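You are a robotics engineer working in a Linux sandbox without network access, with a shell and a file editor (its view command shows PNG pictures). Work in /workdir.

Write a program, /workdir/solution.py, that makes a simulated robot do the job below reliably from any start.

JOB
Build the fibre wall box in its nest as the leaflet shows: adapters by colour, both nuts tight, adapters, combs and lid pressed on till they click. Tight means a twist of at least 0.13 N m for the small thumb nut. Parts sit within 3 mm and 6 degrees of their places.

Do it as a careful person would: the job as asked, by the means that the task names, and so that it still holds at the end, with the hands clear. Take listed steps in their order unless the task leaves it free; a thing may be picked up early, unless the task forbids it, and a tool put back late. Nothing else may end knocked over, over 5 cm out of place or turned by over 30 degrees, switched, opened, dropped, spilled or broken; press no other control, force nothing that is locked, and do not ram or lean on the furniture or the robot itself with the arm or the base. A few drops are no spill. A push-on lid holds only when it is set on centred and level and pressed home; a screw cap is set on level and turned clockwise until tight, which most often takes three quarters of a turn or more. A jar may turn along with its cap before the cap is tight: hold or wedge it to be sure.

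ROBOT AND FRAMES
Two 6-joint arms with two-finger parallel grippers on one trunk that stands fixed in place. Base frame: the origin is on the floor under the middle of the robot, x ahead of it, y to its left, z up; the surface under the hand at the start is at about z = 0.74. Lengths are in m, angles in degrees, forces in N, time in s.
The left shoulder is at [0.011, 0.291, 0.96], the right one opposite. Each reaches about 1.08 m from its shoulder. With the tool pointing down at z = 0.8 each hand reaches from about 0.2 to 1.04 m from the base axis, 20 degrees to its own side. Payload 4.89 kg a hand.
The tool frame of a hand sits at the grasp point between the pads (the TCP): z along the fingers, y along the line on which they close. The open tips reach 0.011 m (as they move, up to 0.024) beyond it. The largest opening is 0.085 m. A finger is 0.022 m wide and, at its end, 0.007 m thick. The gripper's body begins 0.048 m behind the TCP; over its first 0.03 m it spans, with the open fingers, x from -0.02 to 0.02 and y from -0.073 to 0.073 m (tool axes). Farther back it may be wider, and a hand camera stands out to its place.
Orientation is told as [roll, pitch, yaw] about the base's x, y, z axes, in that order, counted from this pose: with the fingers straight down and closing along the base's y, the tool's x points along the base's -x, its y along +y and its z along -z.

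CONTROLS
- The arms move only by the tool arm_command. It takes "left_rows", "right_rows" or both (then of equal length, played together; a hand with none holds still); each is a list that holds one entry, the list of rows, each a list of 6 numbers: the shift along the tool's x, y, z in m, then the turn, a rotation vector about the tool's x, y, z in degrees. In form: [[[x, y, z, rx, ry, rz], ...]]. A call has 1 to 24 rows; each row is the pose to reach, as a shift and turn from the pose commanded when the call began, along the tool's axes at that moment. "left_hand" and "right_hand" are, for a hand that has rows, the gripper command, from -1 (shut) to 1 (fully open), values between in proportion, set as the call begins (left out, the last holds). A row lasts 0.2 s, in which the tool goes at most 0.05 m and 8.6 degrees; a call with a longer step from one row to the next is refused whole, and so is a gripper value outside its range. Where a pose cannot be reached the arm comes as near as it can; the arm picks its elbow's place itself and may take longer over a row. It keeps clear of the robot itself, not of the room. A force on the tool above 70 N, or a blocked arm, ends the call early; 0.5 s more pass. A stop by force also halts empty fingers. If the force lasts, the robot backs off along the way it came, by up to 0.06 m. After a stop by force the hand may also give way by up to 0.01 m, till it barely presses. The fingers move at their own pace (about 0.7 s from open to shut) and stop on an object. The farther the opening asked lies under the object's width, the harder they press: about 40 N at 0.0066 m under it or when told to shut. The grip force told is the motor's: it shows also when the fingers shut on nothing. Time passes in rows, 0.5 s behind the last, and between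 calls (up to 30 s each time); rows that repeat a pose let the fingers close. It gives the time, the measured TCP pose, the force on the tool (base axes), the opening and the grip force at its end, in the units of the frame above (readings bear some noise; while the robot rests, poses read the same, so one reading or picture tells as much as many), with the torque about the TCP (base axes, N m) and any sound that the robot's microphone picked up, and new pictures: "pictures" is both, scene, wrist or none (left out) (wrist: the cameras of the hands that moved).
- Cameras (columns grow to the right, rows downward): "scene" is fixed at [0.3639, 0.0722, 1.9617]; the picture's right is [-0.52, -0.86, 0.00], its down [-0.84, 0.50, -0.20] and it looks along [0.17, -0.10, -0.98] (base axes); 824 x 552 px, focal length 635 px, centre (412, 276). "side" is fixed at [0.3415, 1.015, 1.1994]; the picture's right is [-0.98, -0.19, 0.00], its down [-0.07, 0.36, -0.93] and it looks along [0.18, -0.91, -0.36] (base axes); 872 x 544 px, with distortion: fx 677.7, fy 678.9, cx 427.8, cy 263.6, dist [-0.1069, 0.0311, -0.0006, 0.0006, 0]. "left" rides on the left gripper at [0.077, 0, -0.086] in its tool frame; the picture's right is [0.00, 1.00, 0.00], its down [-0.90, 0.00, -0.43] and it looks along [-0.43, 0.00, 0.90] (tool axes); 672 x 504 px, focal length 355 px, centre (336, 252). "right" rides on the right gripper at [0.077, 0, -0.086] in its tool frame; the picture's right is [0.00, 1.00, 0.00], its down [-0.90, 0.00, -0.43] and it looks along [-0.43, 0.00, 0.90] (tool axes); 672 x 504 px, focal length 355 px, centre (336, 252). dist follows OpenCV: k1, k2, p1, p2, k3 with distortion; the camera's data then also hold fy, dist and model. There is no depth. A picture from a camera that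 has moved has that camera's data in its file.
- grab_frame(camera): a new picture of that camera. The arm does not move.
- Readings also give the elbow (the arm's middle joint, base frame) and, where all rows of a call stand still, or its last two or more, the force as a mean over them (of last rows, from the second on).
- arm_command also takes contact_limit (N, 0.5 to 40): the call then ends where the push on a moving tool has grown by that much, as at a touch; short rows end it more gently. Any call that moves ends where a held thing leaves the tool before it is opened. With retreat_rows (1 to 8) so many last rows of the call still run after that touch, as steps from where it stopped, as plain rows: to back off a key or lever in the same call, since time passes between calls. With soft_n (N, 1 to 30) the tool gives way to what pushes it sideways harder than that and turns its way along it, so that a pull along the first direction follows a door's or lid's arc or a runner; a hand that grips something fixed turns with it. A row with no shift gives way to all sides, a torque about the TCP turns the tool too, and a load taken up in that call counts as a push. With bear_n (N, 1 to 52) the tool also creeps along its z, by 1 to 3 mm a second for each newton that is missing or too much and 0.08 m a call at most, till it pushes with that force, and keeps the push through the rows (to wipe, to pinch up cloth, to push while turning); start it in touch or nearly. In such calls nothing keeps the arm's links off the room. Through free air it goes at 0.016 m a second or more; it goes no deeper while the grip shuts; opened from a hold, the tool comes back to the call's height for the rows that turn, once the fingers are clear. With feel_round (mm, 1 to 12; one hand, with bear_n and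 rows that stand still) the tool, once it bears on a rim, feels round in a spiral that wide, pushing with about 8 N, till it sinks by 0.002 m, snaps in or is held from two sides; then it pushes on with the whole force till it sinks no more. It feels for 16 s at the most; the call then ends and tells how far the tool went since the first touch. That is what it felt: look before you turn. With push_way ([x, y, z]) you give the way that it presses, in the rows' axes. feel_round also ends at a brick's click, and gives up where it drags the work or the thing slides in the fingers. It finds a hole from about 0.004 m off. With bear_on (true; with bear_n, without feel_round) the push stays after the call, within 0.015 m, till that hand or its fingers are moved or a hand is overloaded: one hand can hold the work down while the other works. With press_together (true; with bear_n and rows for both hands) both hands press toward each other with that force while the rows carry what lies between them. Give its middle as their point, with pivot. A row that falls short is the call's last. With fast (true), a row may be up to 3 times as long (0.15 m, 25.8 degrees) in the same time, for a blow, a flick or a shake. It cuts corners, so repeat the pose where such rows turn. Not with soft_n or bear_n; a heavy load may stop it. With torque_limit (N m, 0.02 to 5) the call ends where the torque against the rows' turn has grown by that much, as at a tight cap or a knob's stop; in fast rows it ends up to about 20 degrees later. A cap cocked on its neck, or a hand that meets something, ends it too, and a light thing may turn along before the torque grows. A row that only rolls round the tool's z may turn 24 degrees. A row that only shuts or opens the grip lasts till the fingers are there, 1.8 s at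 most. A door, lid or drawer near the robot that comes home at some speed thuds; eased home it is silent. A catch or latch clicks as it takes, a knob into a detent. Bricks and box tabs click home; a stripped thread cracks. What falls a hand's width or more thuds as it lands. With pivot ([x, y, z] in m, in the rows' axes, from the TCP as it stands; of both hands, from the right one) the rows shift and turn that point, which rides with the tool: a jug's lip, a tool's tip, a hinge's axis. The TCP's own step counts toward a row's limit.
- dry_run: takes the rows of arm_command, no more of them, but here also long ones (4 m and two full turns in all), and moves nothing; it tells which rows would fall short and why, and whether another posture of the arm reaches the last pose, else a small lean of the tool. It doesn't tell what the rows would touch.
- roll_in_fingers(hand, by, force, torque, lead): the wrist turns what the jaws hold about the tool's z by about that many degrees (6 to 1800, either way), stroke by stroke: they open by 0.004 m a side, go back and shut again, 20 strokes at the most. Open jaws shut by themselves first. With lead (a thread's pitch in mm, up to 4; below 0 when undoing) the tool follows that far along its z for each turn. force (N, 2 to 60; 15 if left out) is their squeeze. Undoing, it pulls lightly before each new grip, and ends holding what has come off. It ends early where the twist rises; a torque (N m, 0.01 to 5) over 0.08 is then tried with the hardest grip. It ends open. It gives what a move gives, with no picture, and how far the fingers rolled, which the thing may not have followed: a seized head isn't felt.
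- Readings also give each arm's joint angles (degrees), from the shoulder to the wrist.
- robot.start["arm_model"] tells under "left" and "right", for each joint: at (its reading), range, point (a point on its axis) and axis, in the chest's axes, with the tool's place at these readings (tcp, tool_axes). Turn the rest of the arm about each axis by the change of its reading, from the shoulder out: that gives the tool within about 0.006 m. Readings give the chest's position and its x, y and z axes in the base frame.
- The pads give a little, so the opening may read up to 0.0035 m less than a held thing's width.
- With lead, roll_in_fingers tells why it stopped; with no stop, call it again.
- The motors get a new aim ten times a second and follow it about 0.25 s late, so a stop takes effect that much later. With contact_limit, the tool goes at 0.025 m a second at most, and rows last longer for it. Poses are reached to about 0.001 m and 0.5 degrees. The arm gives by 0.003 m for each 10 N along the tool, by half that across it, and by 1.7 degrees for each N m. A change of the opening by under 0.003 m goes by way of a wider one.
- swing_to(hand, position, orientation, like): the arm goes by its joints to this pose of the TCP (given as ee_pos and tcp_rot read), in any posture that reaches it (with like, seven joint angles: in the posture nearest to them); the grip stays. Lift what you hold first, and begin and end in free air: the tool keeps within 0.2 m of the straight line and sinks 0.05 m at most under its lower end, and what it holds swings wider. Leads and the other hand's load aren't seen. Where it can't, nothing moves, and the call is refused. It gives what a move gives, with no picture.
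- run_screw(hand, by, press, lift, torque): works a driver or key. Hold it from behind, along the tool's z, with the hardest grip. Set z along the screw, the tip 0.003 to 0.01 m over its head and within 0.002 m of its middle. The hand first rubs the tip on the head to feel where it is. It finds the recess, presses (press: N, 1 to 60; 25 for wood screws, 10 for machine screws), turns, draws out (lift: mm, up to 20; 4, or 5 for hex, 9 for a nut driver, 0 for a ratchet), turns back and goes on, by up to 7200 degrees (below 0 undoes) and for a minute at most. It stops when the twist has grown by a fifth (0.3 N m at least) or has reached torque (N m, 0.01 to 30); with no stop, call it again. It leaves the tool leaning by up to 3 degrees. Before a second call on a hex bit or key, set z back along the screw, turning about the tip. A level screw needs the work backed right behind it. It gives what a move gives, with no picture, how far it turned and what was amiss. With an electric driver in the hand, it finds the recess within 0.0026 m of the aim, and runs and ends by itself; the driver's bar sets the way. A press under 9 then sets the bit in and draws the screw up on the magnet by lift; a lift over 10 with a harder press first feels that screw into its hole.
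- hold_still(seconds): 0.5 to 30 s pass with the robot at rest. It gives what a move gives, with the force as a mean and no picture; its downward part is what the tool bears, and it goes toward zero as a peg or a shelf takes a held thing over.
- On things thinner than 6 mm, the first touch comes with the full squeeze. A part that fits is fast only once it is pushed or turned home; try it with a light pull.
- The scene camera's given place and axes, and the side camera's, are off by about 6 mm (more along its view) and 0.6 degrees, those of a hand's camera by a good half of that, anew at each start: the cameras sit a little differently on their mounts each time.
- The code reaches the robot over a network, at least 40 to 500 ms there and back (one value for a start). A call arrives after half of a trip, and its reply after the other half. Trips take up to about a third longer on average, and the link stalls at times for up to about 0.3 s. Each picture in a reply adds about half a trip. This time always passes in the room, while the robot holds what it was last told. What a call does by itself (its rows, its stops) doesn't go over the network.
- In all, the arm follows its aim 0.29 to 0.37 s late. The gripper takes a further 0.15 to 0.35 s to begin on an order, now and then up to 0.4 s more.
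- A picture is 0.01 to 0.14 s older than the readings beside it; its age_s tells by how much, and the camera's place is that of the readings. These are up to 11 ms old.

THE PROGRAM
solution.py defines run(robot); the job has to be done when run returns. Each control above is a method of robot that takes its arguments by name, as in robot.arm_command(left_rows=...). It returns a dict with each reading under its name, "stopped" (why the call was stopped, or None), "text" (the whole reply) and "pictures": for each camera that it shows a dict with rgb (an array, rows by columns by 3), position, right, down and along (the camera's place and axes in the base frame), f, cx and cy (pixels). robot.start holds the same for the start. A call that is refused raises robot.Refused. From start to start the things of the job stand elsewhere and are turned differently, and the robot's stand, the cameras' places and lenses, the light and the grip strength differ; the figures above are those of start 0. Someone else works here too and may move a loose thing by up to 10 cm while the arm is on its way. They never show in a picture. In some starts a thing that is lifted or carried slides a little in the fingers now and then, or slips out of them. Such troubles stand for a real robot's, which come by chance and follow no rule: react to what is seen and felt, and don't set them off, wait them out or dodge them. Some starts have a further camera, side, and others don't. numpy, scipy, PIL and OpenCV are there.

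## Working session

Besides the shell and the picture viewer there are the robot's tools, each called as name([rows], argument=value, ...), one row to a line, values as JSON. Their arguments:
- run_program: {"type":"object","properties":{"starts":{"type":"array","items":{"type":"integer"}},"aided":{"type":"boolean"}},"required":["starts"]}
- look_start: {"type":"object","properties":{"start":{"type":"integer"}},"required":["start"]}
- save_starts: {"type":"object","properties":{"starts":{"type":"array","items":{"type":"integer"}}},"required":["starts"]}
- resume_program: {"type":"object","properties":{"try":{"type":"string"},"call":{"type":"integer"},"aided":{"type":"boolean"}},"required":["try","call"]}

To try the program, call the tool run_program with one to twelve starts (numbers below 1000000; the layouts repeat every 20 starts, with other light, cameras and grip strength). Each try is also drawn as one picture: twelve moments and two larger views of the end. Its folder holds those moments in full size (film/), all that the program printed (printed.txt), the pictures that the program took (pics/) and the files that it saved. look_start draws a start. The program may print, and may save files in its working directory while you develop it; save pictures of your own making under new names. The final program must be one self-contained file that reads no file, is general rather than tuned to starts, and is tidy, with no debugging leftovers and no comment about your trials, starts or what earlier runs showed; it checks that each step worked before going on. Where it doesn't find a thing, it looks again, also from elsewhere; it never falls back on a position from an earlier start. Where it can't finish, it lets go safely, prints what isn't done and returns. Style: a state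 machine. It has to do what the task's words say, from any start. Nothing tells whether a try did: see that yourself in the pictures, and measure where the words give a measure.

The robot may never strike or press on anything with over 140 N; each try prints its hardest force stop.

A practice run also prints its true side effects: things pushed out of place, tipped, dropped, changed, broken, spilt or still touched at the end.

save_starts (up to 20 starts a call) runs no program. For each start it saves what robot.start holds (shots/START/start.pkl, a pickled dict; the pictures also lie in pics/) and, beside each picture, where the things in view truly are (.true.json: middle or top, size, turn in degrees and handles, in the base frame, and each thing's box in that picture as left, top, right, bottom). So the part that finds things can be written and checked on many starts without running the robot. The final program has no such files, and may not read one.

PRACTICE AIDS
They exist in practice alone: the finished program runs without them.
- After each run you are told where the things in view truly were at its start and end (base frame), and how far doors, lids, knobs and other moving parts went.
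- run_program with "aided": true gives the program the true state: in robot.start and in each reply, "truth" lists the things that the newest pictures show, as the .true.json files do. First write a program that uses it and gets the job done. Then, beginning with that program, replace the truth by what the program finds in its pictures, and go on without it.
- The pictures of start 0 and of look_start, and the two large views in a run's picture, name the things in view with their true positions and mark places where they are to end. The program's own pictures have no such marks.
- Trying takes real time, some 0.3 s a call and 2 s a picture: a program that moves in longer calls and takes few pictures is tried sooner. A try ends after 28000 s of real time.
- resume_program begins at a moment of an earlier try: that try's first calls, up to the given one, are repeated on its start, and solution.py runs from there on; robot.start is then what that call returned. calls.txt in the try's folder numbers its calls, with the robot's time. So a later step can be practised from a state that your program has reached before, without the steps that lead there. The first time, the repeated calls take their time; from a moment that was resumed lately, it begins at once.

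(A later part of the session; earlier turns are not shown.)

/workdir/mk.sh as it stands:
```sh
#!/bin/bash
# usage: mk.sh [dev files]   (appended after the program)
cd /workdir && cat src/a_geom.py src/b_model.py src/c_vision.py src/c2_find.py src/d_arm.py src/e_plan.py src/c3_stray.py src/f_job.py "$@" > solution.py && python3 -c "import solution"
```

```bash
cd /workdir; ./mk.sh; cp solution.py v/sol_028.py; rm -rf v/src_028; cp -r src v/src_028; wc solution.py; grep -n -i -E "truth|debug|open\(|pickle|imwrite|np\.save|start [0-9]|trial|TODO|sleep" solution.py; sed -n 1,500p solution.py
```

```text
 1905 11138 90832 solution.py
"""Builds the fibre wall box in its nest, part by part in the leaflet's order.

The hand cameras survey the bench and are calibrated on the box, whose shape is known like those of
the parts. The state machine Job then takes each part through

    APPROACH -> GRASP -> CARRY -> INSERT -> (SCREW) -> RELEASE -> (PRESS) -> CHECK.

A part that can't be fitted as it is held goes to SET_ASIDE and is taken anew. One that is missing
is looked for in SEARCH. A failed check leads to RECOVER, and LEAVE ends with the hands clear.

Lengths are in mm and angles in degrees; Arm and View convert from the robot's metres.
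"""

from dataclasses import dataclass
from enum import Enum, auto
from functools import cache
from heapq import merge
from itertools import product
from operator import itemgetter

import cv2
import numpy as np
from scipy import ndimage
from scipy.spatial.transform import Rotation


# ---------------------------------------------------------------- geometry

def turn(degrees):
    """Rotation matrix of a rotation vector given in degrees."""
    return Rotation.from_rotvec(np.asarray(degrees, float), degrees=True).as_matrix()


def wrap(angle, period=360.0):
    return (angle + period / 2) % period - period / 2


def grown(mask, radius):
    disc = cv2.getStructuringElement(cv2.MORPH_ELLIPSE, (2 * radius + 1,) * 2)
    return cv2.dilate(mask.astype(np.uint8), disc) > 0


class Pose:
    """A rigid placement: position in mm and a rotation matrix."""

    def __init__(self, p=(0, 0, 0), r=None):
        self.p = np.array(p, float)
        self.r = np.eye(3) if r is None else np.array(r, float)

    @staticmethod
    def flat(x, y, z, yaw=0.0):
        return Pose((x, y, z), turn((0, 0, yaw)))

    def __matmul__(self, other):
        return Pose(self.p + self.r @ other.p, self.r @ other.r)

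    def __call__(self, points):
        return np.asarray(points, float) @ self.r.T + self.p

    def inv(self):
        return Pose(-self.r.T @ self.p, self.r.T)

    def shifted(self, dx=0.0, dy=0.0, dz=0.0):
        return Pose(self.p + (dx, dy, dz), self.r)

    def nudged(self, step):
        """Shifted by step[:3] and turned about its own origin by step[3:], in parent axes."""
        return Pose(self.p + step[:3], turn(step[3:]) @ self.r)

    def angle_to(self, other):
        return float(np.degrees(Rotation.from_matrix(self.r.T @ other.r).magnitude()))

    @property
    def yaw(self):
        """Heading of the y axis, counted from the parent's y axis."""
        return float(np.degrees(np.arctan2(-self.r[0, 1], self.r[1, 1])))

    @property
    def tilt(self):
        return float(np.degrees(np.arccos(min(1.0, abs(self.r[2, 2])))))


def block(x, y, size_x, size_y, z0, z1):
    return (x - size_x / 2, y - size_y / 2, z0, x + size_x / 2, y + size_y / 2, z1)


def frame(x, y, size_x, size_y, wall, z0, z1):
    """Four walls with the given outer size."""
    return ([block(x + s * (size_x - wall) / 2, y, wall, size_y, z0, z1) for s in (-1, 1)]
            + [block(x, y + s * (size_y - wall) / 2, size_x, wall, z0, z1) for s in (-1, 1)])


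class Shape:
    """A solid of axis-parallel blocks and upright cylinders (x, y, radius, z0, z1).

    Rings (x, y, radius, z) and lines (start, end) are further edges on its surface.
    """

    def __init__(self, blocks=(), cylinders=(), rings=(), lines=(), spacing=1.5):
        self.blocks = np.array(blocks, float).reshape(-1, 6)
        self.cylinders = np.array(cylinders, float).reshape(-1, 5)
        self.spacing = spacing
        points, tangents = [np.zeros((0, 3))], [np.zeros((0, 3))]

        def add_line(start, end):
            length = np.linalg.norm(end - start)
            count = int(length / max(spacing, np.sqrt(length * spacing / 25)))
            if count:
                share = (np.arange(count) + 0.75) / (count + 0.5)
                points.append(start + share[:, None] * (end - start))
                tangents.append(np.tile((end - start) / length, (count, 1)))

        def add_ring(x, y, radius, z):
            a = np.linspace(0, 2 * np.pi, max(16, int(2 * np.pi * radius / spacing)), endpoint=False)
            points.append(np.stack([x + radius * np.cos(a), y + radius * np.sin(a), 0 * a + z], 1))
            tangents.append(np.stack([-np.sin(a), np.cos(a), 0 * a], 1))

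        for b in self.blocks:
            for axis in range(3):
                for pick in ((0, 0), (0, 3), (3, 0), (3, 3)):
                    start = b[:3].copy()
                    for other, side in zip(((axis + 1) % 3, (axis + 2) % 3), pick):
                        start[other] = b[other + side]
                    end = start.copy()
                    end[axis] = b[axis + 3]
                    add_line(start, end)
        for x, y, radius, z0, z1 in self.cylinders:
            add_ring(x, y, radius, z0)
            add_ring(x, y, radius, z1)
        p, t = np.vstack(points), np.vstack(tangents)
        u = np.cross(t, np.where(abs(t[:, 2:]) > 0.5, [1.0, 0, 0], [0, 0, 1.0]))
        v = np.cross(t, u)
        filled = sum(self.contains(p + 0.1 * (a * u + b * v)).astype(int)
                     for a in (-1, 1) for b in (-1, 1))
        points, tangents = [p[filled == 1]], [t[filled == 1]]
        for ring in rings:
            add_ring(*ring)
        for start, end in lines:
            add_line(np.array(start, float), np.array(end, float))
        self.points, self.tangents = np.vstack(points), np.vstack(tangents)
        self.hulls = self.convex_pieces()
        corners = np.vstack(self.hulls)
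        self.low, self.high = corners.min(0), corners.max(0)

    def convex_pieces(self):
        """Corner points of each convex piece."""
        pieces = [np.array([[b[i], b[j], b[k]] for i in (0, 3) for j in (1, 4) for k in (2, 5)])
                  for b in self.blocks]
        a = np.linspace(0, 2 * np.pi, 24, endpoint=False)
        for x, y, radius, z0, z1 in self.cylinders:
            pieces.append(np.vstack([np.stack([x + radius * np.cos(a), y + radius * np.sin(a),
                                               0 * a + z], 1) for z in (z0, z1)]))
        return pieces

    def contains(self, p):
        q, c = p[:, None], self.cylinders
        in_block = ((q > self.blocks[:, :3]) & (q < self.blocks[:, 3:])).all(2).any(1)
        in_cylinder = ((np.hypot(q[..., 0] - c[:, 0], q[..., 1] - c[:, 1]) < c[:, 2])
                       & (q[..., 2] > c[:, 3]) & (q[..., 2] < c[:, 4])).any(1)
        return in_block | in_cylinder

    def hides(self, p, eye, grow=-0.05):
        """Which of the points p lie behind this solid, seen from eye."""
        d = p - eye
        d[abs(d) < 1e-9] = 1e-9
        t0, t1 = [(corners - eye).T[..., None] / d.T[:, None]
                  for corners in (self.blocks[:, :3] - grow, self.blocks[:, 3:] + grow)]
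        enter, leave = np.minimum(t0, t1).max(0), np.maximum(t0, t1).min(0)
        hidden = ((enter < leave) & (enter < 1) & (leave > 0)).any(0)
        for x, y, radius, z0, z1 in self.cylinders:
            e = eye[:2] - (x, y)
            a, b = (d[:, :2] ** 2).sum(1), d[:, :2] @ e
            root = np.sqrt(np.maximum(b * b - a * (e @ e - (radius + grow) ** 2), 0))
            t0, t1 = (z0 - grow - eye[2]) / d[:, 2], (z1 + grow - eye[2]) / d[:, 2]
            enter = np.maximum((-b - root) / a, np.minimum(t0, t1))
            leave = np.minimum((-b + root) / a, np.maximum(t0, t1))
            hidden |= (enter < leave) & (enter < 1) & (leave > 0)
        return hidden

    def edges(self, eye):
        """Points and directions of the edges that can be seen from eye."""
        points, tangents = [self.points], [self.tangents]
        for x, y, radius, z0, z1 in self.cylinders:
            z = np.arange(z0 + 1, z1 - 0.9, self.spacing)
            away = eye[:2] - (x, y)
            spread = np.arccos(min(1.0, radius / max(np.hypot(*away), 1e-6)))
            for a in np.arctan2(away[1], away[0]) + np.array([-spread, spread]):
                points.append(np.stack([0 * z + x + radius * np.cos(a),
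                                        0 * z + y + radius * np.sin(a), z], 1))
                tangents.append(np.tile([0.0, 0, 1], (len(z), 1)))
        p, t = np.vstack(points), np.vstack(tangents)
        seen = ~self.hides(p, eye)
        return p[seen], t[seen]


# ---------------------------------------------------------------- the hand and its pictures

DOWN = np.diag([-1.0, 1.0, -1.0])
OPENINGS = (0.0, 9.0, 17.0, 29.4, 42.3, 55.2, 68.6, 85.2)
GRIP_COMMANDS = (-1.0, -0.8, -0.6, -0.3, 0.0, 0.3, 0.6, 1.0)
TIP_REACH = (24.0, 24.2, 24.2, 23.6, 22.0, 19.9, 16.7, 10.8)
WIDE_OPEN = OPENINGS[-1]
FINGER_WIDTH = 22.0


def tip_reach(opening):
    """How far the finger tips stand beyond the TCP at this opening."""
    return float(np.interp(opening, OPENINGS, TIP_REACH))


def hand_shape(opening):
    """What of the gripper stands in its own camera's view, in the tool frame."""
    tip, half = tip_reach(opening), opening / 2
    blocks = [block(0, 0, 36, 76, -80, -49)]
    for s in (-1, 1):
        blocks += [block(0, s * (half + 3.75), 22, 7.5, tip - 38, tip),
                   block(0, s * (half + 7), 15, 12, tip - 42, tip - 12),
                   block(0, s * (half + 6), 22, 17, tip - 55, tip - 38)]
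        for share in np.linspace(0, 1, 5):
            blocks += [block(0, s * np.interp(share, (0, 1), (half + 17, 44 + 0.4 * half)), 25, 14,
                             -70, np.interp(share, (0, 1), (tip - 39, -38))),
                       block(0, s * np.interp(share, (0, 1), (half + 6, 13)), 36, 13,
                             -70, np.interp(share, (0, 1), (tip - 48, -55)))]
    return Shape(blocks, spacing=1000)


class View:
    """A picture with its camera. A hand's picture also knows the tool and its mount error."""

    def __init__(self, picture, mount_error=None, opening=0.0, tool=None):
        self.rgb = np.ascontiguousarray(picture["rgb"])
        self.image = cv2.GaussianBlur(self.rgb.astype(np.float32), (0, 0), 0.6)
        axes = np.stack([picture["right"], picture["down"], picture["along"]], 1)
        self.told = Pose(np.asarray(picture["position"]) * 1000, Rotation.from_matrix(axes).as_matrix())
        self.focal = np.array([picture["f"], picture.get("fy", picture["f"])], float)
        self.centre = np.array([picture["cx"], picture["cy"]], float) - 0.5
        self.dist = np.array(picture["dist"], float) if "dist" in picture else None
        self.mount_error = mount_error
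        self.opening = opening
        self.hand = None if mount_error is None else hand_shape(opening)
        self.tool = tool

    @property
    def camera(self):
        return self.told if self.mount_error is None else self.told @ Pose().nudged(self.mount_error)

    def project(self, points):
        c = self.camera.inv()(points)
        xy = c[..., :2] / np.maximum(c[..., 2:], 1.0)
        if self.dist is not None:
            r2 = np.minimum((xy ** 2).sum(-1, keepdims=True), 1.5)
            xy = xy * (1 + self.dist[0] * r2 + self.dist[1] * r2 ** 2)
        return xy * self.focal + self.centre

    def on_plane(self, pixels, z):
        """The points at height z that these pixels show."""
        xy = seen = (np.asarray(pixels, float) - self.centre) / self.focal
        if self.dist is not None:
            for _ in range(5):
                r2 = (xy ** 2).sum(-1, keepdims=True)
                xy = seen / (1 + self.dist[0] * r2 + self.dist[1] * r2 ** 2)
        camera = self.camera
        ray = np.concatenate([xy, np.ones_like(xy[..., :1])], -1) @ camera.r.T
        return camera.p + ray * ((z - camera.p[2]) / np.minimum(ray[..., 2:], -1e-3))

    def shows(self, points, margin=4):
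        """Which points are inside the picture and not behind the hand."""
        uv = self.project(points)
        size = np.array(self.rgb.shape[1::-1])
        inside = ((uv > margin) & (uv < size - 1 - margin)).all(1)
        if self.hand is not None:
            to_tool = self.tool.inv()
            inside &= ~self.hand.hides(to_tool(points), to_tool(self.camera.p), grow=0.9)
        return inside

    def cover(self, shape, pose):
        """Mask of the pixels that the shape covers."""
        mask = np.zeros(self.rgb.shape[:2], np.uint8)
        for hull in shape.hulls:
            corners = np.clip(self.project(pose(hull)), -20000, 20000)
            cv2.fillConvexPoly(mask, cv2.convexHull(np.int32(np.round(corners * 8))), 1, shift=3)
        return mask > 0

    def clear(self):
        """Mask of the pixels that the hand leaves free."""
        return ~grown(self.cover(self.hand, self.tool), 4)

    def colours(self, pixels):
        uv = np.asarray(pixels, np.float32)
        flat = uv.reshape(len(uv), -1, 2)
        found = cv2.remap(self.image, flat[..., 0], flat[..., 1], cv2.INTER_LINEAR,
                          borderMode=cv2.BORDER_REPLICATE)
        return found.reshape(uv.shape[:-1] + (3,))

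    def outline(self, shape, pose, others=()):
        """The shape's edges in sight: points in its own frame, pixels and pixel normals."""
        eye = self.camera.p
        p, t = shape.edges(pose.inv()(eye))
        world = pose(p)
        keep = self.shows(world)
        for other, place in others:
            back = place.inv()
            keep &= ~other.hides(back(world), back(eye), grow=0.3)
        uv = self.project(world)
        along = self.project(pose(p + t)) - uv
        length = np.linalg.norm(along, axis=1)
        keep &= length > 0.35 * self.focal[0] / np.linalg.norm(world - eye, axis=1)
        along = along[keep] / length[keep, None]
        return p[keep], uv[keep], along[:, ::-1] * (1, -1)

    def find_edges(self, uv, normals, reach):
        """Offset to the nearest strong edge along each normal, and that edge's contrast."""
        steps = np.arange(-reach - 1, reach + 1.01, 0.5)
        across = normals[:, ::-1] * (1, -1)
        pixels = uv[:, None] + steps[:, None] * normals[:, None]
        profile = sum(self.colours(pixels + s * across[:, None]) for s in (-1, 0, 1)) / 3
        slope = np.linalg.norm(profile[:, 2:] - profile[:, :-2], axis=2)
        before, here, after = slope[:, :-2], slope[:, 1:-1], slope[:, 2:]
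        at = steps[2:-2]
        merit = np.where((here >= before) & (here > after), np.sqrt(here), 0)
        merit = merit * np.exp(-0.8 * (at / reach) ** 2)
        rows, best = np.arange(len(uv)), merit.argmax(1)
        a, b, c = before[rows, best], here[rows, best], after[rows, best]
        offset = at[best] + 0.25 * np.clip((a - c) / np.minimum(a - 2 * b + c, -1e-6), -1, 1)
        level = profile[rows, best + 2].mean(1)
        return offset, np.where(merit[rows, best] > 0, b / (level + 40), 0)


# ---------------------------------------------------------------- the box and its parts

NOMINAL_BENCH_Z = 740.0
THREAD_PITCH = 0.8
CORNERS = [(sx, sy) for sx in (-1, 1) for sy in (-1, 1)]
NEST_MARKS = np.array([(85.9 * sx, 110.9 * sy, 14.0) for sx, sy in CORNERS])


def box_shape():
    """The nest with the empty box: origin on the bench, slots towards -x, studs towards +y."""
    blocks = [block(0, 0, 205.7, 255.7, 0, 5.6), block(0, 0, 169.9, 219.8, 5.6, 10),
              block(83.45, 0, 3, 210, 10, 23.3), block(-50, -48, 15.8, 96, 10, 15.8)]
    blocks += [block(0, s * 108.4, 160, 3, 10, 23.3) for s in (-1, 1)]
    blocks += [block(-83.45, (a + b) / 2, 3, b - a, 10, 23.3)
               for a, b in ((-105, 34), (50, 68), (84, 105))]
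    for sx, sy in CORNERS:
        blocks += [block(sx * 91.1, sy * 108.05, 11.5, 27.5, 5.6, 15.6),
                   block(sx * 83.1, sy * 116.05, 27.5, 11.5, 5.6, 15.6)]
    cylinders = []
    for y in (-72, 72):
        cylinders += [(36, y, 5, 10, 24.7), (36, y, 3, 10, 45)]
    for y in (30, 88):
        cylinders += [(-50, y, 5.9, 10, 16), (-50, y, 2.5, 10, 33.6)]
    return Shape(blocks, cylinders)


BOX = box_shape()
NEST_CORNERS = Shape(BOX.blocks[-8:])
BOX_FITTINGS = Shape([block(sx * 77, sy * 101.5, 10, 10, 10, 33) for sx, sy in CORNERS]
                     + [block(-50, -24 * i, 11, 10, 16, 25) for i in range(5)]
                     + frame(36, 0, 24.6, 84.6, 1.5, 10, 13.3),
                     [(36, y, 3, 45, 50) for y in (-72, 72)])


@dataclass(frozen=True, eq=False)
class Kind:
    """A sort of part. Its origin is under its middle, and it is gripped along its own y axis.

    A sided part has a top that looks unlike its bottom.
    """
    name: str
    shape: Shape
    paint: str
    tip_height: float
    round: bool = False
    knob: float = 0.0
    flange: bool = False
    sided: bool = False

    @property
    def size(self):
        return self.shape.high - self.shape.low

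    @property
    def middle(self):
        return (self.shape.high + self.shape.low) / 2

    @property
    def viewing_height(self):
        """From how far above its grip the hand's camera has it well in view."""
        return max(50.0, 0.5 * self.size.max())

    @property
    def free_axes(self):
        """The shifts and turns in which it can be seen to move on a level surface."""
        return np.eye(6)[[0, 1] if self.round else [0, 1, 5]]

    @property
    def tipping_angles(self):
        """By how much it may have tipped over after a fall."""
        return [0] if self.size[0] > 100 else [0, 90] + [180] * self.sided

    def turned_over(self, pose):
        return pose @ Pose((0, 0, self.size[2]), turn((180, 0, 0)))

    def likeliest(self, pose, top):
        """Of the poses that look alike, the one whose top faces most that way; if round, with y level."""
        if not self.sided and pose.r[:, 2] @ top < 0:
            pose = self.turned_over(pose)
        spin = np.degrees(np.arctan2(pose.r[2, 1], pose.r[2, 0])) if self.round else 0
        return pose @ Pose.flat(0, 0, 0, spin)

    def may_cover(self, area, cut_off):
        """Whether a patch of this area can hold such a part. Small parts must be in full view."""
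        own = self.size[0] * self.size[1]
        return (0.35 * own < area < 6 * own and not cut_off) if own < 1000 else 0.55 * own < area < 4 * own


ADAPTER_WIDTH = 12.4
ADAPTER_SHAPE = Shape([block(0, 0, ADAPTER_WIDTH, 27.4, 0, 9.3), block(0, 0, 21.9, 2.9, 0, 9.3)], spacing=0.8)
GROMMET = Kind("grommet", Shape([block(0, s * 4.4, 22, 4.15, 0, 14) for s in (-1, 1)]
                                + [block(0, 0, 15, 10, 0, 14)], spacing=0.8), "grey", 3.0)
BLUE_ADAPTER = Kind("blue adapter", ADAPTER_SHAPE, "blue", 1.5, flange=True)
GREEN_ADAPTER = Kind("green adapter", ADAPTER_SHAPE, "green", 1.5, flange=True)
BAR = Kind("clamp bar", Shape([block(0, 0, 73.8, 15.6, 0, 7.9)],
                              rings=[(s * 29, 0, 3.3, 7.9) for s in (-1, 1)]), "grey", 1.5)
NUT = Kind("thumb nut", Shape(cylinders=[(0, 0, 8.7, 2.7, 11), (0, 0, 7, 0, 12)],
                              rings=[(0, 0, 3.2, z) for z in (0, 12)], spacing=0.8),
           "yellow", 3.5, round=True, sided=True)
LABEL = [(25.2 * sx, 6.65 * sy, 13) for sx, sy in ((1, 1), (1, -1), (-1, -1), (-1, 1))]
SPLITTER = Kind("splitter", Shape([block(0, 0, 79.6, 19.7, 0, 13)], lines=zip(LABEL, np.roll(LABEL, 1, 0))),
                "grey", 5.0, sided=True)
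SPOOL = Kind("spool", Shape(cylinders=[(0, 0, 21.95, 0, 1.8), (0, 0, 21.95, 12, 13.7),
                                       (0, 0, 18, 0, 13.7)], rings=[(0, 0, 5.4, 13.7)]),
             "yellow", 1.2, round=True)
CASSETTE = Kind("cassette", Shape([block(0, 0, 170.2, 56, 0, 2.6)] + frame(0, 0, 170.2, 56, 1.9, 0, 8.7),
                                  rings=[(s * 72, 0, 3.5, 2.6) for s in (-1, 1)]), "grey", 1.5, sided=True)
COMB = Kind("comb", Shape([block(0, 0, 29.8, 23.7, 0, 6.8)]
                          + [block(4.66 * i, 0, 1.85, 23.7, 0, 10.8) for i in range(-3, 4)],
                          spacing=1.2), "orange", 3.5, sided=True)
COVER = Kind("cassette cover", Shape([block(0, 0, 170.2, 55.8, 0, 8.6)],
                                     rings=[(s * 72, 0, 3.5, 8.6) for s in (-1, 1)]), "grey", 1.5)
LID = Kind("lid", Shape([block(0, 0, 169.7, 220, 0, 30.1)], [(0, 0, 13.9, 30, 47)]), "grey", 32.0,
           knob=27.8, sided=True)
KINDS = (GROMMET, BLUE_ADAPTER, GREEN_ADAPTER, BAR, NUT, SPLITTER, SPOOL, CASSETTE, COMB, COVER, LID)


@dataclass(eq=False)
class Part:
    """A loose part. One that is astray does not lie upright on the bench."""
    kind: Kind
    pose: Pose
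    seen_from: float = 0.0
    astray: bool = False

    def covers(self, other):
        """Whether the other part's middle lies on this one's ground."""
        return bool((abs(self.pose.inv()(other.pose.p)[:2]) < self.kind.size[:2] / 2 + 2).all())


@dataclass(frozen=True)
class Step:
    """One part of the leaflet and its seat in the box.

    Its guides begin at entry above the seat, and from standoff on it must be pressed or screwed.
    """
    name: str
    kind: Kind
    seat: Pose
    entry: float
    standoff: float = 0.0
    click_force: float = 0.0


STEPS = (
    [Step(f"grommet {i + 1}", GROMMET, Pose.flat(-83.5, y, 10, 90), 14) for i, y in enumerate((42, 76))]
    + [Step(f"{kind.name} {i % 2 + 1}", kind, Pose.flat(-50, -12 - 24 * i, 16, 90), 10, 1.5, 24)
       for i, kind in enumerate((BLUE_ADAPTER, BLUE_ADAPTER, GREEN_ADAPTER, GREEN_ADAPTER))]
    + [Step("clamp bar", BAR, Pose.flat(-50, 59, 16, 90), 19)]
    + [Step(f"thumb nut {i + 1}", NUT, Pose.flat(-50, y, 24, 0), 11, 5) for i, y in enumerate((30, 88))]
    + [Step("splitter", SPLITTER, Pose.flat(36, 0, 10.2, 90), 7)]
    + [Step(f"spool {i + 1}", SPOOL, Pose.flat(36, y, 10, 90), 40) for i, y in enumerate((72, -72))]
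    + [Step("cassette", CASSETTE, Pose.flat(36, 0, 25.2, 90), 25)]
    + [Step(f"comb {i + 1}", COMB, Pose.flat(36, y, 28.2, 0), 6, 1.0, 24) for i, y in enumerate((28, -28))]
    + [Step("cassette cover", COVER, Pose.flat(36, 0, 34.1, 90), 16),
       Step("lid", LID, Pose.flat(0, 0, 23.8, 0), 28, 2.0, 50)])


# ---------------------------------------------------------------- seeing

FLAT_AXES = np.eye(6)[[0, 1, 5]]
MOUNT_SPREAD = np.array([4, 4, 6, 0.5, 0.5, 0.5])


def pixel_jacobian(view, pose, points, axes, with_mount):
    """Pixel motion of the points for each free axis of the pose and of the camera's mount."""
    h = 0.02
    world = pose(points)
    base = view.project(world)
    columns = [view.project(pose.nudged(h * axis)(points)) - base for axis in axes]
    for i in range(6 if with_mount else 0):
        view.mount_error[i] += h
```

```bash
cd /workdir; sed -n 500,1010p solution.py
```

```text
        view.mount_error[i] += h
        columns.append(view.project(world) - base)
        view.mount_error[i] -= h
    return np.stack(columns, -1) / h


def robust_step(jacobian, misses, weights, scale, stiffness, pull):
    """Least squares that gives little weight to misses much larger than scale."""
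    step = np.zeros(jacobian.shape[1])
    for _ in range(5):
        w = weights / (1 + ((misses - jacobian @ step) / scale) ** 2)
        step = np.linalg.solve(jacobian.T @ (jacobian * w[:, None]) + np.diag(stiffness),
                               jacobian.T @ (w * misses) + stiffness * pull)
    return step


def fit_edges(views, shape, pose, axes, reaches, others=(), with_mount=False):
    """Moves the pose along the axes until the shape's edges lie on the pictures' edges.

    Returns the pose and the share of the edge points that have a picture's edge under them.
    """
    support = 0.0
    for reach in reaches:
        jacobian, misses, contrast = [], [], []
        for view in views:
            points, uv, normals = view.outline(shape, pose, others)
            if len(points) >= 8:
                found = view.find_edges(uv, normals, reach)
                motion = pixel_jacobian(view, pose, points, axes, with_mount)
                jacobian.append(np.einsum("nck,nc->nk", motion, normals))
                misses.append(found[0])
                contrast.append(found[1])
        if not jacobian:
            return pose, 0.0
        jacobian, misses, contrast = map(np.concatenate, (jacobian, misses, contrast))
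        count = jacobian.shape[1]
        step = robust_step(jacobian, misses, np.clip((contrast - 0.025) / 0.1, 0, 1),
                           max(reach / 3, 0.6), np.full(count, 0.2), np.zeros(count))
        pose = pose.nudged(step[:len(axes)] @ axes)
        if with_mount:
            views[0].mount_error += step[len(axes):]
        support = float(np.mean((contrast > 0.05) & (abs(misses - jacobian @ step) < 1.0)))
    return pose, support


def grain(view):
    """Strength and direction of the edge at each pixel, whichever of its sides is the brighter."""
    log = np.log(view.image + 20)
    gx, gy = [cv2.Sobel(log, cv2.CV_32F, dx, 1 - dx) / 8 for dx in (1, 0)]
    field = np.stack([(gx * gx - gy * gy).sum(2), 2 * (gx * gy).sum(2)], -1)
    return field / (np.linalg.norm(field, axis=2, keepdims=True) + 0.004)


def has_slid(before, after, shape, held):
    """Whether a part in the fingers shows elsewhere in the second picture than in the first."""
    mask = grown(before.cover(shape, before.tool @ held), 2) & before.clear()
    pattern, later = grain(before)[mask], grain(after)
    likeness, shift = max((np.sum(pattern * np.roll(later, rows, 0)[mask]), rows) for rows in range(-24, 25))
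    return abs(shift) > 1 or likeness < 0.25 * np.sum(pattern ** 2)


def tones(view):
    """Log brightness, log blue over red and log blue over green of every pixel."""
    log = np.log(view.image + 6)
    return np.stack([log.mean(2), log[..., 2] - log[..., 0], log[..., 2] - log[..., 1]], -1)


def bench_tone(views):
    """The bench's tone as this camera renders it: that of the bluest large area."""
    pixels = np.vstack([tones(view)[view.clear()][::7] for view in views])
    tone = np.median(pixels[pixels[:, 1] > np.percentile(pixels[:, 1], 70)], 0)
    return np.median(pixels[(abs(pixels[:, 1:] - tone[1:]) < (0.15, 0.08)).all(1)], 0)


def paints(relative):
    """Masks of the colours that occur, from tones relative to the bench's."""
    light, over_red, over_green = np.moveaxis(relative, -1, 0)
    redness = over_green - over_red
    warm = (over_red < -0.8) | ((over_green < -0.45) & (redness > 0.2))
    green = (over_green < -0.3) & (redness < -0.1)
    blue = (over_green > 0.13) & (over_red > 0.05)
    grey = ~warm & ~green & ((over_red + 1.5 * over_green < -0.4) | (light < -0.9))
    return {"bench": ~(warm | green | blue | grey), "blue": blue, "green": green, "grey": grey,
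            "yellow": warm & (redness < 0.66), "orange": warm & (redness > 0.6)}


def orange_spots(view, tone, z):
    """Middle pixel and bench position of each orange patch of a nest corner's size."""
    mask = np.uint8(paints(tones(view) - tone)["orange"] & view.clear())
    mask = cv2.morphologyEx(mask, cv2.MORPH_CLOSE, np.ones((3, 3)))
    _, _, stats, middles = cv2.connectedComponentsWithStats(mask)
    spots = []
    for area, middle in zip(stats[1:, 4], middles[1:]):
        here, right, below = view.on_plane(middle + np.array([(0, 0), (1, 0), (0, 1)]), z)
        if 150 < area * np.linalg.norm(np.cross(right - here, below - here)) < 1400:
            spots.append((middle, here))
    return spots


def find_nest(views, tone):
    """Rough pose of the nest from its orange corners, or None. Its slots may be on either side.

    views and tone hold each camera's pictures and bench tone.
    """
    z = NOMINAL_BENCH_Z
    spots = np.array([at for camera in views for view in views[camera]
                      for _, at in orange_spots(view, tone[camera], z + 14)]).reshape(-1, 3)
    best, best_cost = None, 42.0
    for a in spots:
        for b in spots:
            d = b - a
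            if abs(np.hypot(d[0], d[1]) - 2 * np.hypot(*NEST_MARKS[0, :2])) > 20:
                continue
            for mark in NEST_MARKS[2:]:
                yaw = np.degrees(np.arctan2(d[1], d[0]) - np.arctan2(mark[1], mark[0]))
                pose = Pose.flat(*(a + b)[:2] / 2, z, wrap(yaw, 180))
                gaps = np.linalg.norm(pose(NEST_MARKS)[:, None] - spots, axis=2).min(1)
                cost = np.minimum(gaps, 25).sum()
                if cost < best_cost:
                    best, best_cost = pose, cost
    return best


def fit_corners(views, tone, box):
    """Fits a hand camera's mount error and the box's pose roughly to the orange corners."""
    mount_error = views[0].mount_error
    spots = [orange_spots(view, tone, box.p[2] + 14) for view in views]
    margin = np.array([(dx, dy, 0) for dx in (-15, 15) for dy in (-15, 15)])
    for _ in range(4):
        jacobian, misses = [np.zeros((0, 9))], [np.zeros(0)]
        for view, seen in zip(views, spots):
            for mark in NEST_MARKS:
                near = [uv for uv, at in seen if np.linalg.norm(at - box(mark)) < 25]
                if len(near) == 1 and view.shows(box(mark + margin)).all():
                    jacobian.append(pixel_jacobian(view, box, mark[None], FLAT_AXES, True)[0])
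                    misses.append(near[0] - view.project(box(mark)))
        misses = np.concatenate(misses)
        step = robust_step(np.vstack(jacobian), misses, np.ones(len(misses)), 8.0,
                           np.r_[[0.01] * 3, 6 / MOUNT_SPREAD ** 2], np.r_[[0] * 3, -mount_error])
        box = box.nudged(step[:3] @ FLAT_AXES)
        mount_error += step[3:]
    return box


def fit_box(views, box):
    """Fits a hand camera's mount error and the box's pose to the box's edges. Returns pose, support."""
    ways = [fit_edges(views, BOX, way, FLAT_AXES, (3,), [(BOX_FITTINGS, way)])[1]
            for way in (box, box @ Pose.flat(0, 0, 0, 180))]
    box = box @ Pose.flat(0, 0, 0, 180 * int(np.argmax(ways)))
    box, _ = fit_edges(views, BOX, box, FLAT_AXES, (7, 5, 4, 3), [(BOX_FITTINGS, box)], True)
    return fit_edges(views, BOX, box, np.eye(6)[[0, 1, 2, 5]], (3, 2, 2, 1.5, 1.5, 1.5),
                     [(BOX_FITTINGS, box)], True)


def calibrate(views, tone, nest):
    """Finds a hand camera's mount error from one guess after another. Returns the box's pose or None."""
    mount_error, random = views[0].mount_error, np.random.default_rng(0)
    mount_error[:] = 0
    rough = fit_corners(views, tone, nest)
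    guesses = [(rough, mount_error.copy())]
    guesses += [(box, share * mount_error + random.normal(0, MOUNT_SPREAD / 2))
                for box, share in [(rough, 1), (nest, 0)] * 10]
    fits = []
    for guess, error in guesses:
        mount_error[:] = error
        box, support = fit_box(views, guess)
        if support > 0.82:
            return box
        fits.append((box, support, mount_error.copy()))
    box, support, mount_error[:] = max(fits, key=itemgetter(1))
    return box if support > 0.6 else None


# ---------------------------------------------------------------- finding the parts

class Chart:
    """A picture laid out on a level plane, one cell to the mm, rows along x."""

    def __init__(self, view, tone, z):
        self.view, self.z, self.eye = view, z, view.camera.p
        radius = 1.6 * (self.eye[2] - z)
        ground = view.on_plane(np.argwhere(view.clear()[::8, ::8])[:, ::-1] * 8, z)[:, :2]
        ground = ground[np.linalg.norm(ground - self.eye[:2], axis=1) < radius]
        self.corner = np.floor(ground.min(0)) - 10
        x, y = np.indices(np.int32(np.ptp(ground, axis=0) + 20)) + self.corner[:, None, None]
        uv = view.project(np.stack([x, y, 0 * x + z], -1)).astype(np.float32)
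        relative = cv2.remap(tones(view) - np.float32(tone), uv, None, cv2.INTER_LINEAR)
        self.seen = cv2.remap(np.uint8(view.clear()), uv, None, cv2.INTER_NEAREST) > 0
        self.seen &= np.hypot(x - self.eye[0], y - self.eye[1]) < radius
        self.light = relative[..., 0]
        self.paints = paints(relative)
        glare_on_brass = (self.light > 0.2) & grown(self.paints["yellow"], 4)
        self.paints["yellow"] |= self.paints["grey"] & glare_on_brass
        self.taken = np.zeros_like(self.seen)

    def shadow(self, shape, pose, corner=None, size=None, cell=1):
        """The cells that the shape covers, on the whole chart or on a patch of it."""
        corner = self.corner if corner is None else corner
        mask = np.zeros(size or self.seen.shape, np.uint8)
        for hull in shape.hulls:
            ray = pose(hull) - self.eye
            flat = self.eye + ray * (self.z - self.eye[2]) / np.minimum(ray[:, 2:], -10)
            cells = (flat[:, 1::-1] - corner[::-1]) / cell
            cv2.fillConvexPoly(mask, cv2.convexHull(np.int32(np.round(cells * 8))), 1, shift=3)
        return mask > 0

    def take(self, shape, pose):
        self.taken |= grown(self.shadow(shape, pose), 2)

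    def lacks(self, part):
        """Whether bare bench shows where this part's top should be."""
        shape, raised = part.kind.shape, part.pose.shifted(dz=0.6 * part.kind.size[2])
        place = ~grown(~(self.shadow(shape, part.pose) & self.shadow(shape, raised)), 3)
        bare = np.sum(place & self.seen & self.paints["bench"])
        return bare > min(max(0.3 * place.sum(), 10), 900)

    def match(self, kind, cells):
        """The best place for this kind around some cells of its paint: score and pose."""
        cell = int(np.clip(kind.size[1] / 25, 1, 4))
        half = int((0.6 * np.hypot(*kind.size[:2]) + 1.3 * kind.size[2] + 8) / cell)
        margin = half * cell
        low, high = cells.min(0) - margin, cells.max(0) + margin + 1
        middle = self.corner + np.round(cells.mean(0))
        rows, columns = np.ix_(*[np.arange(a, b, cell) for a, b in zip(low, high)])
        inside_chart = (rows >= 0) & (rows < len(self.seen)) & (columns >= 0) & (columns < len(self.seen.T))
        window = (rows % len(self.seen), columns % len(self.seen.T))
        known = np.float32(inside_chart & self.seen[window] & ~self.taken[window])
        painted, bare = [known * (2 * np.float32(self.paints[paint][window]) - 1)
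                         for paint in (kind.paint, "bench")]
        bare += 0.7 * (inside_chart & self.taken[window])

        def best_at(yaw):
            body = self.shadow(kind.shape, Pose.flat(*middle, self.z, yaw), middle - margin,
                               (2 * half + 1,) * 2, cell)
            core, ring = ~grown(~body, 1), grown(body, 4) & ~grown(body, 2 if cell == 1 else 1)
            score = sum(cv2.matchTemplate(signed, np.float32(weights), cv2.TM_CCORR) for signed, weights in
                        ((painted, 0.35 * core / core.sum() + 0.15 * body / body.sum()),
                         (bare, 0.5 * ring / ring.sum())))
            at = np.array(np.unravel_index(score.argmax(), score.shape))
            return float(score.max()), Pose.flat(*(self.corner + low + margin + at * cell), self.z, yaw)

        if kind.round:
            return best_at(0)
        best = max(map(best_at, range(0, 180, 15)), key=itemgetter(0))
        for step in (7, 3.5, 1.5) if best[0] > 0.35 else ():
            best = max(best, best_at(best[1].yaw - step), best_at(best[1].yaw + step), key=itemgetter(0))
        return best

    def shade_fits(self, kind, pose):
        """Tells the grey parts of like size apart by their brightness."""
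        shadow = self.shadow(kind.shape, pose)
        light = self.light[shadow & self.seen]
        if kind in (CASSETTE, COVER):
            beside = grown(shadow, 12) & ~grown(shadow, 3) & self.seen & self.paints["bench"]
            return (np.percentile(light, 40) > 0.24 + np.median(self.light[beside])) == (kind is CASSETTE)
        if kind in (SPLITTER, BAR):
            label, ends = [np.median(self.view.colours(self.view.project(pose(
                [(s * x, y, kind.size[2]) for s in (-1, 1) for x in places for y in (-4, 0, 4)]))))
                for places in ((4, 10, 16, 21), (33, 35))]
            return (label > 1.5 * ends and np.percentile(light, 25) < 0) == (kind is SPLITTER)
        return kind is not GROMMET or np.median(light) < -0.1

    def find_parts(self):
        """The parts that lie on the chart's plane outside the taken cells."""
        parts = []
        by_the_edge = grown(~self.seen, 4)
        for paint in ("grey", "yellow", "orange", "blue", "green"):
            mask = self.paints[paint] & self.seen & ~self.taken
            _, labels, stats, _ = cv2.connectedComponentsWithStats(np.uint8(~grown(~grown(mask, 1), 2)))
            for label in 1 + np.argsort(-stats[1:, 4]):
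                left, top, width, height, _ = stats[label]
                cells = np.argwhere(labels[top:top + height, left:left + width] == label) + (top, left)
                cut_off = by_the_edge[tuple(cells.T)].any()
                while True:
                    cells = cells[~self.taken[tuple(cells.T)]]
                    found = [(*self.match(kind, cells), kind) for kind in KINDS
                             if kind.paint == paint and kind.may_cover(len(cells), cut_off)]
                    found = [f for f in found if f[0] > 0.68 and self.shade_fits(f[2], f[1])]
                    if not found:
                        break
                    _, pose, kind = max(found, key=itemgetter(0))
                    parts.append(Part(kind, pose, np.linalg.norm(pose.p - self.eye)))
                    self.take(kind.shape, pose)
        return parts


class Leaflet:
    """The leaflet's tent: origin in the middle of its front foot, leaning back along x."""

    def __init__(self, pose, width):
        self.pose, self.half_width = pose, width / 2 + 6
        self.hulls = [np.array([(x, s * self.half_width, z) for s in (-1, 1)
                                for x, z in ((-2, 0), (148, 262), (300, 0))])]

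    def heights(self, x, y):
        local = self.pose.inv()(np.stack([x, y, 0 * x], -1))
        return np.where(abs(local[..., 1]) < self.half_width, np.clip(1.8 * (local[..., 0] + 3), 0, 270), 0)


class Bench:
    """The bench top as the survey shows it, with the wall on its right and the leaflet on it."""

    CORNER, CELL, CELLS = np.array([150.0, -800.0]), 4, (300, 400)

    def __init__(self, charts, nest):
        x, y = np.indices(self.CELLS) * self.CELL + self.CORNER[:, None, None]
        blue = np.zeros(self.CELLS, bool)
        for chart in charts:
            blue |= ndimage.map_coordinates(chart.paints["bench"] & chart.seen,
                                            [x - chart.corner[0], y - chart.corner[1]], order=0)
        labels, _ = ndimage.label(ndimage.binary_opening(blue))
        top = labels == 1 + np.bincount(labels.ravel())[1:].argmax()
        self.top = ndimage.binary_fill_holes(top)
        beside = top.any(1) & (abs(x[:, 0] - nest.p[0]) < 200)
        self.wall_y = float(np.median(np.where(top, y, np.inf).min(1)[beside]))
        self.leaflet = self.find_leaflet(y[0], np.where(top, x, 0).max(0), nest)

    def find_leaflet(self, y, end_x, nest):
        """Its foot is the straight line on which the blue ends behind the nest."""
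        behind = (end_x > nest.p[0] + 100) & (end_x < nest.p[0] + 330) & (abs(y - nest.p[1]) < 400)
        lines = [(np.sum(behind & (abs(end_x + y * slope - level) < 3)), slope, level)
                 for slope in np.arange(-0.25, 0.25, 0.01) for level in nest.p[0] + np.arange(100, 330, 2)]
        count, slope, level = max(lines)
        if count < 30:
            return None
        foot = level - y * slope
        runs, _ = ndimage.label(~self.holds(np.stack([foot + 12, y], 1)))
        span = y[runs == np.bincount(runs[behind & (abs(end_x - foot) < 3)]).argmax()]
        return Leaflet(Pose.flat(level - span.mean() * slope, span.mean(), nest.p[2],
                                 np.degrees(np.arctan(slope))), np.ptp(span) + self.CELL)

    def holds(self, points):
        """Which of these points are over the bench top."""
        return ndimage.map_coordinates(self.top, ((points[:, :2] - self.CORNER) / self.CELL).T, order=0)


# ---------------------------------------------------------------- the arms

ARM_REACH = 806.0
ROLL_LIMIT = 165.0
WALL_GAP = 75.0
BENCH_GAP = 120.0


class Setback(Exception):
    """Something went wrong that a new look and a new attempt may put right."""


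class Impasse(Exception):
    """The job can't go on."""


def tool_pose(position, yaw, lean=(0.0, 0.0)):
    """The tool pointing down at this yaw, then leant by a rotation vector about base x and y."""
    return Pose(position, turn((lean[0], lean[1], 0)) @ turn((0, 0, yaw)) @ DOWN)


def lean_of(tool):
    axis = np.cross((0, 0, -1), tool.r[:, 2])[:2]
    size = np.linalg.norm(axis)
    return axis * np.degrees(np.arcsin(min(size, 1.0))) / max(size, 1e-9)


def poses_of(course):
    """Tool poses of a course: rows of position, yaw and lean."""
    return [tool_pose(c[:3], c[3], c[4:]) for c in course]


def eased(course, stride):
    """The poses of the rows that run along a course, starting and ending gently."""
    steps = np.diff(course, axis=0)
    run = np.r_[0, np.cumsum(np.maximum(np.linalg.norm(steps[:, :3], axis=1) / stride,
                                        np.linalg.norm(steps[:, 3:], axis=1) / 7.0))]
    count = 1
    while True:
        paces = np.minimum(np.minimum(1 + np.arange(count), count - np.arange(count)) / 3, 1)
        if paces.sum() >= run[-1]:
            break
        count += 1
    marks = np.cumsum(paces) / paces.sum() * run[-1]
    return poses_of(np.stack([np.interp(marks, run, column) for column in np.transpose(course)], 1))


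class Arm:
    """One arm with its gripper and camera. Poses are in mm, in the base frame.

    tool is the measured pose. aim is where the tool would be if nothing were in its way.
    box is the box as this arm's camera saw it. clicked follows the sounds of snap fits.
    """

    def __init__(self, robot, name):
        self.robot, self.name = robot, name
        self.side = 1 if name == "left" else -1
        self.foot = (np.array(robot.start["arm_model"][name]["point"][0])
                     + robot.start["chest position"]) * 1000
        self.rest = tool_pose((440, 430 if self.side > 0 else -330, 1020), 0)
        self.mount_error = np.zeros(6)
        self.box = self.bench_tone = None
        self.clicked = False
        self.read(robot.start)
        self.aim = self.tool

    def read(self, reply):
        self.reply = reply
        angles = reply[self.name + "_tcp_rot"]
        self.tool = Pose(np.array(reply[self.name + "_ee_pos"]) * 1000,
                         Rotation.from_euler("xyz", angles, degrees=True).as_matrix() @ DOWN)
        self.opening = reply[self.name + "_grip_width"] * 1000
        self.force = np.array(reply.get(self.name + "_mean force", reply[self.name + "_wrist_force"]))
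        self.twist = reply[self.name + "_torque"][2]
        heard = str(reply.get("heard"))
        if "snap" in heard or "pop" in heard:
            self.clicked = heard.rfind("snap") > heard.rfind("pop")

    def posture(self, tool):
        """Heading of the arm's plane, the forearm's end and the wrist's roll for a tool pose."""
        wrist = tool.p - 242 * tool.r[:, 2] - self.foot
        offset = -134.0 * self.side
        heading = np.arctan2(wrist[1], wrist[0]) - np.arcsin(offset / max(np.hypot(*wrist[:2]), 135))
        across = np.array([-np.sin(heading), np.cos(heading), 0])
        outward = np.cross(tool.r[:, 2], across)
        outward /= np.linalg.norm(outward)
        forearm_end = self.foot + wrist - 100 * outward - offset * across
        back = -tool.r[:, 0]
        roll = np.arctan2(-np.cross(outward, back) @ tool.r[:, 2], outward @ back)
        return np.degrees(heading), forearm_end, np.degrees(roll)

    def leeway(self, tool, wall_y):
        """By how many mm the pose is within reach and keeps the forearm off the wall."""
        _, forearm_end, roll = self.posture(tool)
        stretch = np.linalg.norm(forearm_end - self.foot)
        return min(stretch - 250, ARM_REACH - stretch, 5 * (ROLL_LIMIT - abs(roll)),
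                   forearm_end[1] - wall_y - WALL_GAP, forearm_end[2] - NOMINAL_BENCH_Z - BENCH_GAP,
                   self.side * tool.p[1] + 220)

    def coordinates(self, tool):
        """Position, unwrapped yaw and lean: the coordinates in which the tool moves straight."""
        lean = lean_of(tool)
        yaw = Pose(r=turn((-lean[0], -lean[1], 0)) @ tool.r).yaw
        heading = self.posture(tool)[0]
        return np.r_[tool.p, heading + wrap(yaw - heading), lean]

    @property
    def roll_angle(self):
        """The upright tool's yaw, counted from the arm's plane."""
        return self.coordinates(self.tool)[3] - self.posture(self.tool)[0]

    def send(self, poses, opening=None, **options):
        """One arm_command through these poses. Returns why it stopped, or None."""
        back = self.aim.inv()
        rows = []
        for pose in poses:
            step = back @ pose
            rows.append([float(v) for v in
                         np.r_[step.p / 1000, Rotation.from_matrix(step.r).as_rotvec(degrees=True)]])
        options[self.name + "_rows"] = [rows]
        if opening is not None:
            options[self.name + "_hand"] = float(np.interp(opening, OPENINGS, GRIP_COMMANDS))
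        self.read(self.robot.arm_command(**options))
        stopped = self.reply["stopped"]
        if not stopped:
            self.aim = poses[-1]
        elif "on the row's line" in stopped:
            self.aim = poses[-1].shifted(dz=self.tool.p[2] - poses[-1].p[2])
        else:
            self.aim = self.tool
        return stopped

    def follow(self, poses, opening=None, **options):
        """Goes through free air along these poses."""
        for i in range(0, len(poses), 24):
            stopped = self.send(poses[i:i + 24], opening, **options)
            if stopped:
                raise Setback(stopped)
        self.aim = self.tool

    def move(self, target, opening=None, stride=45.0):
        self.follow(eased([self.coordinates(self.aim), self.coordinates(target)], stride), opening)

    def rise(self, height):
        self.move(self.aim.shifted(dz=height))

    def lower(self, target, limit, pace=2.5):
        """Goes straight down to the target, or until it meets something. Returns why it stopped."""
        height = self.aim.p[2] - target.p[2]
        poses = [target.shifted(dz=dz) for dz in np.linspace(height, 0, int(abs(height) / pace) + 2)[1:]]
        for i in range(0, len(poses), 21):
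            part = poses[i:i + 21]
            stopped = self.send(part + part[-1:] * 2, contact_limit=limit)
            if stopped:
                return stopped
        return None

    def descend(self, target):
        """Feels its way down to a target in free air, and corrects its aim just before it."""
        for height in (7, 0):
            if self.lower(target.shifted(dz=height), 7, pace=4):
                raise Setback("the hand met something on its way down")
            self.aim = self.tool

    def grip(self, opening):
        self.send([self.aim], opening)

    def roll(self, axis, height, angle, **options):
        """Turns the upright tool about an axis to this angle from the arm's plane."""
        start = self.coordinates(self.aim)
        yaw = self.posture(self.aim)[0] + angle
        course = np.linspace(start, (*axis, height, yaw, 0, 0), 2 + int(abs(yaw - start[3]) / 23))
        return self.send(poses_of(course[1:]), **options)

    def tighten(self, twist):
```

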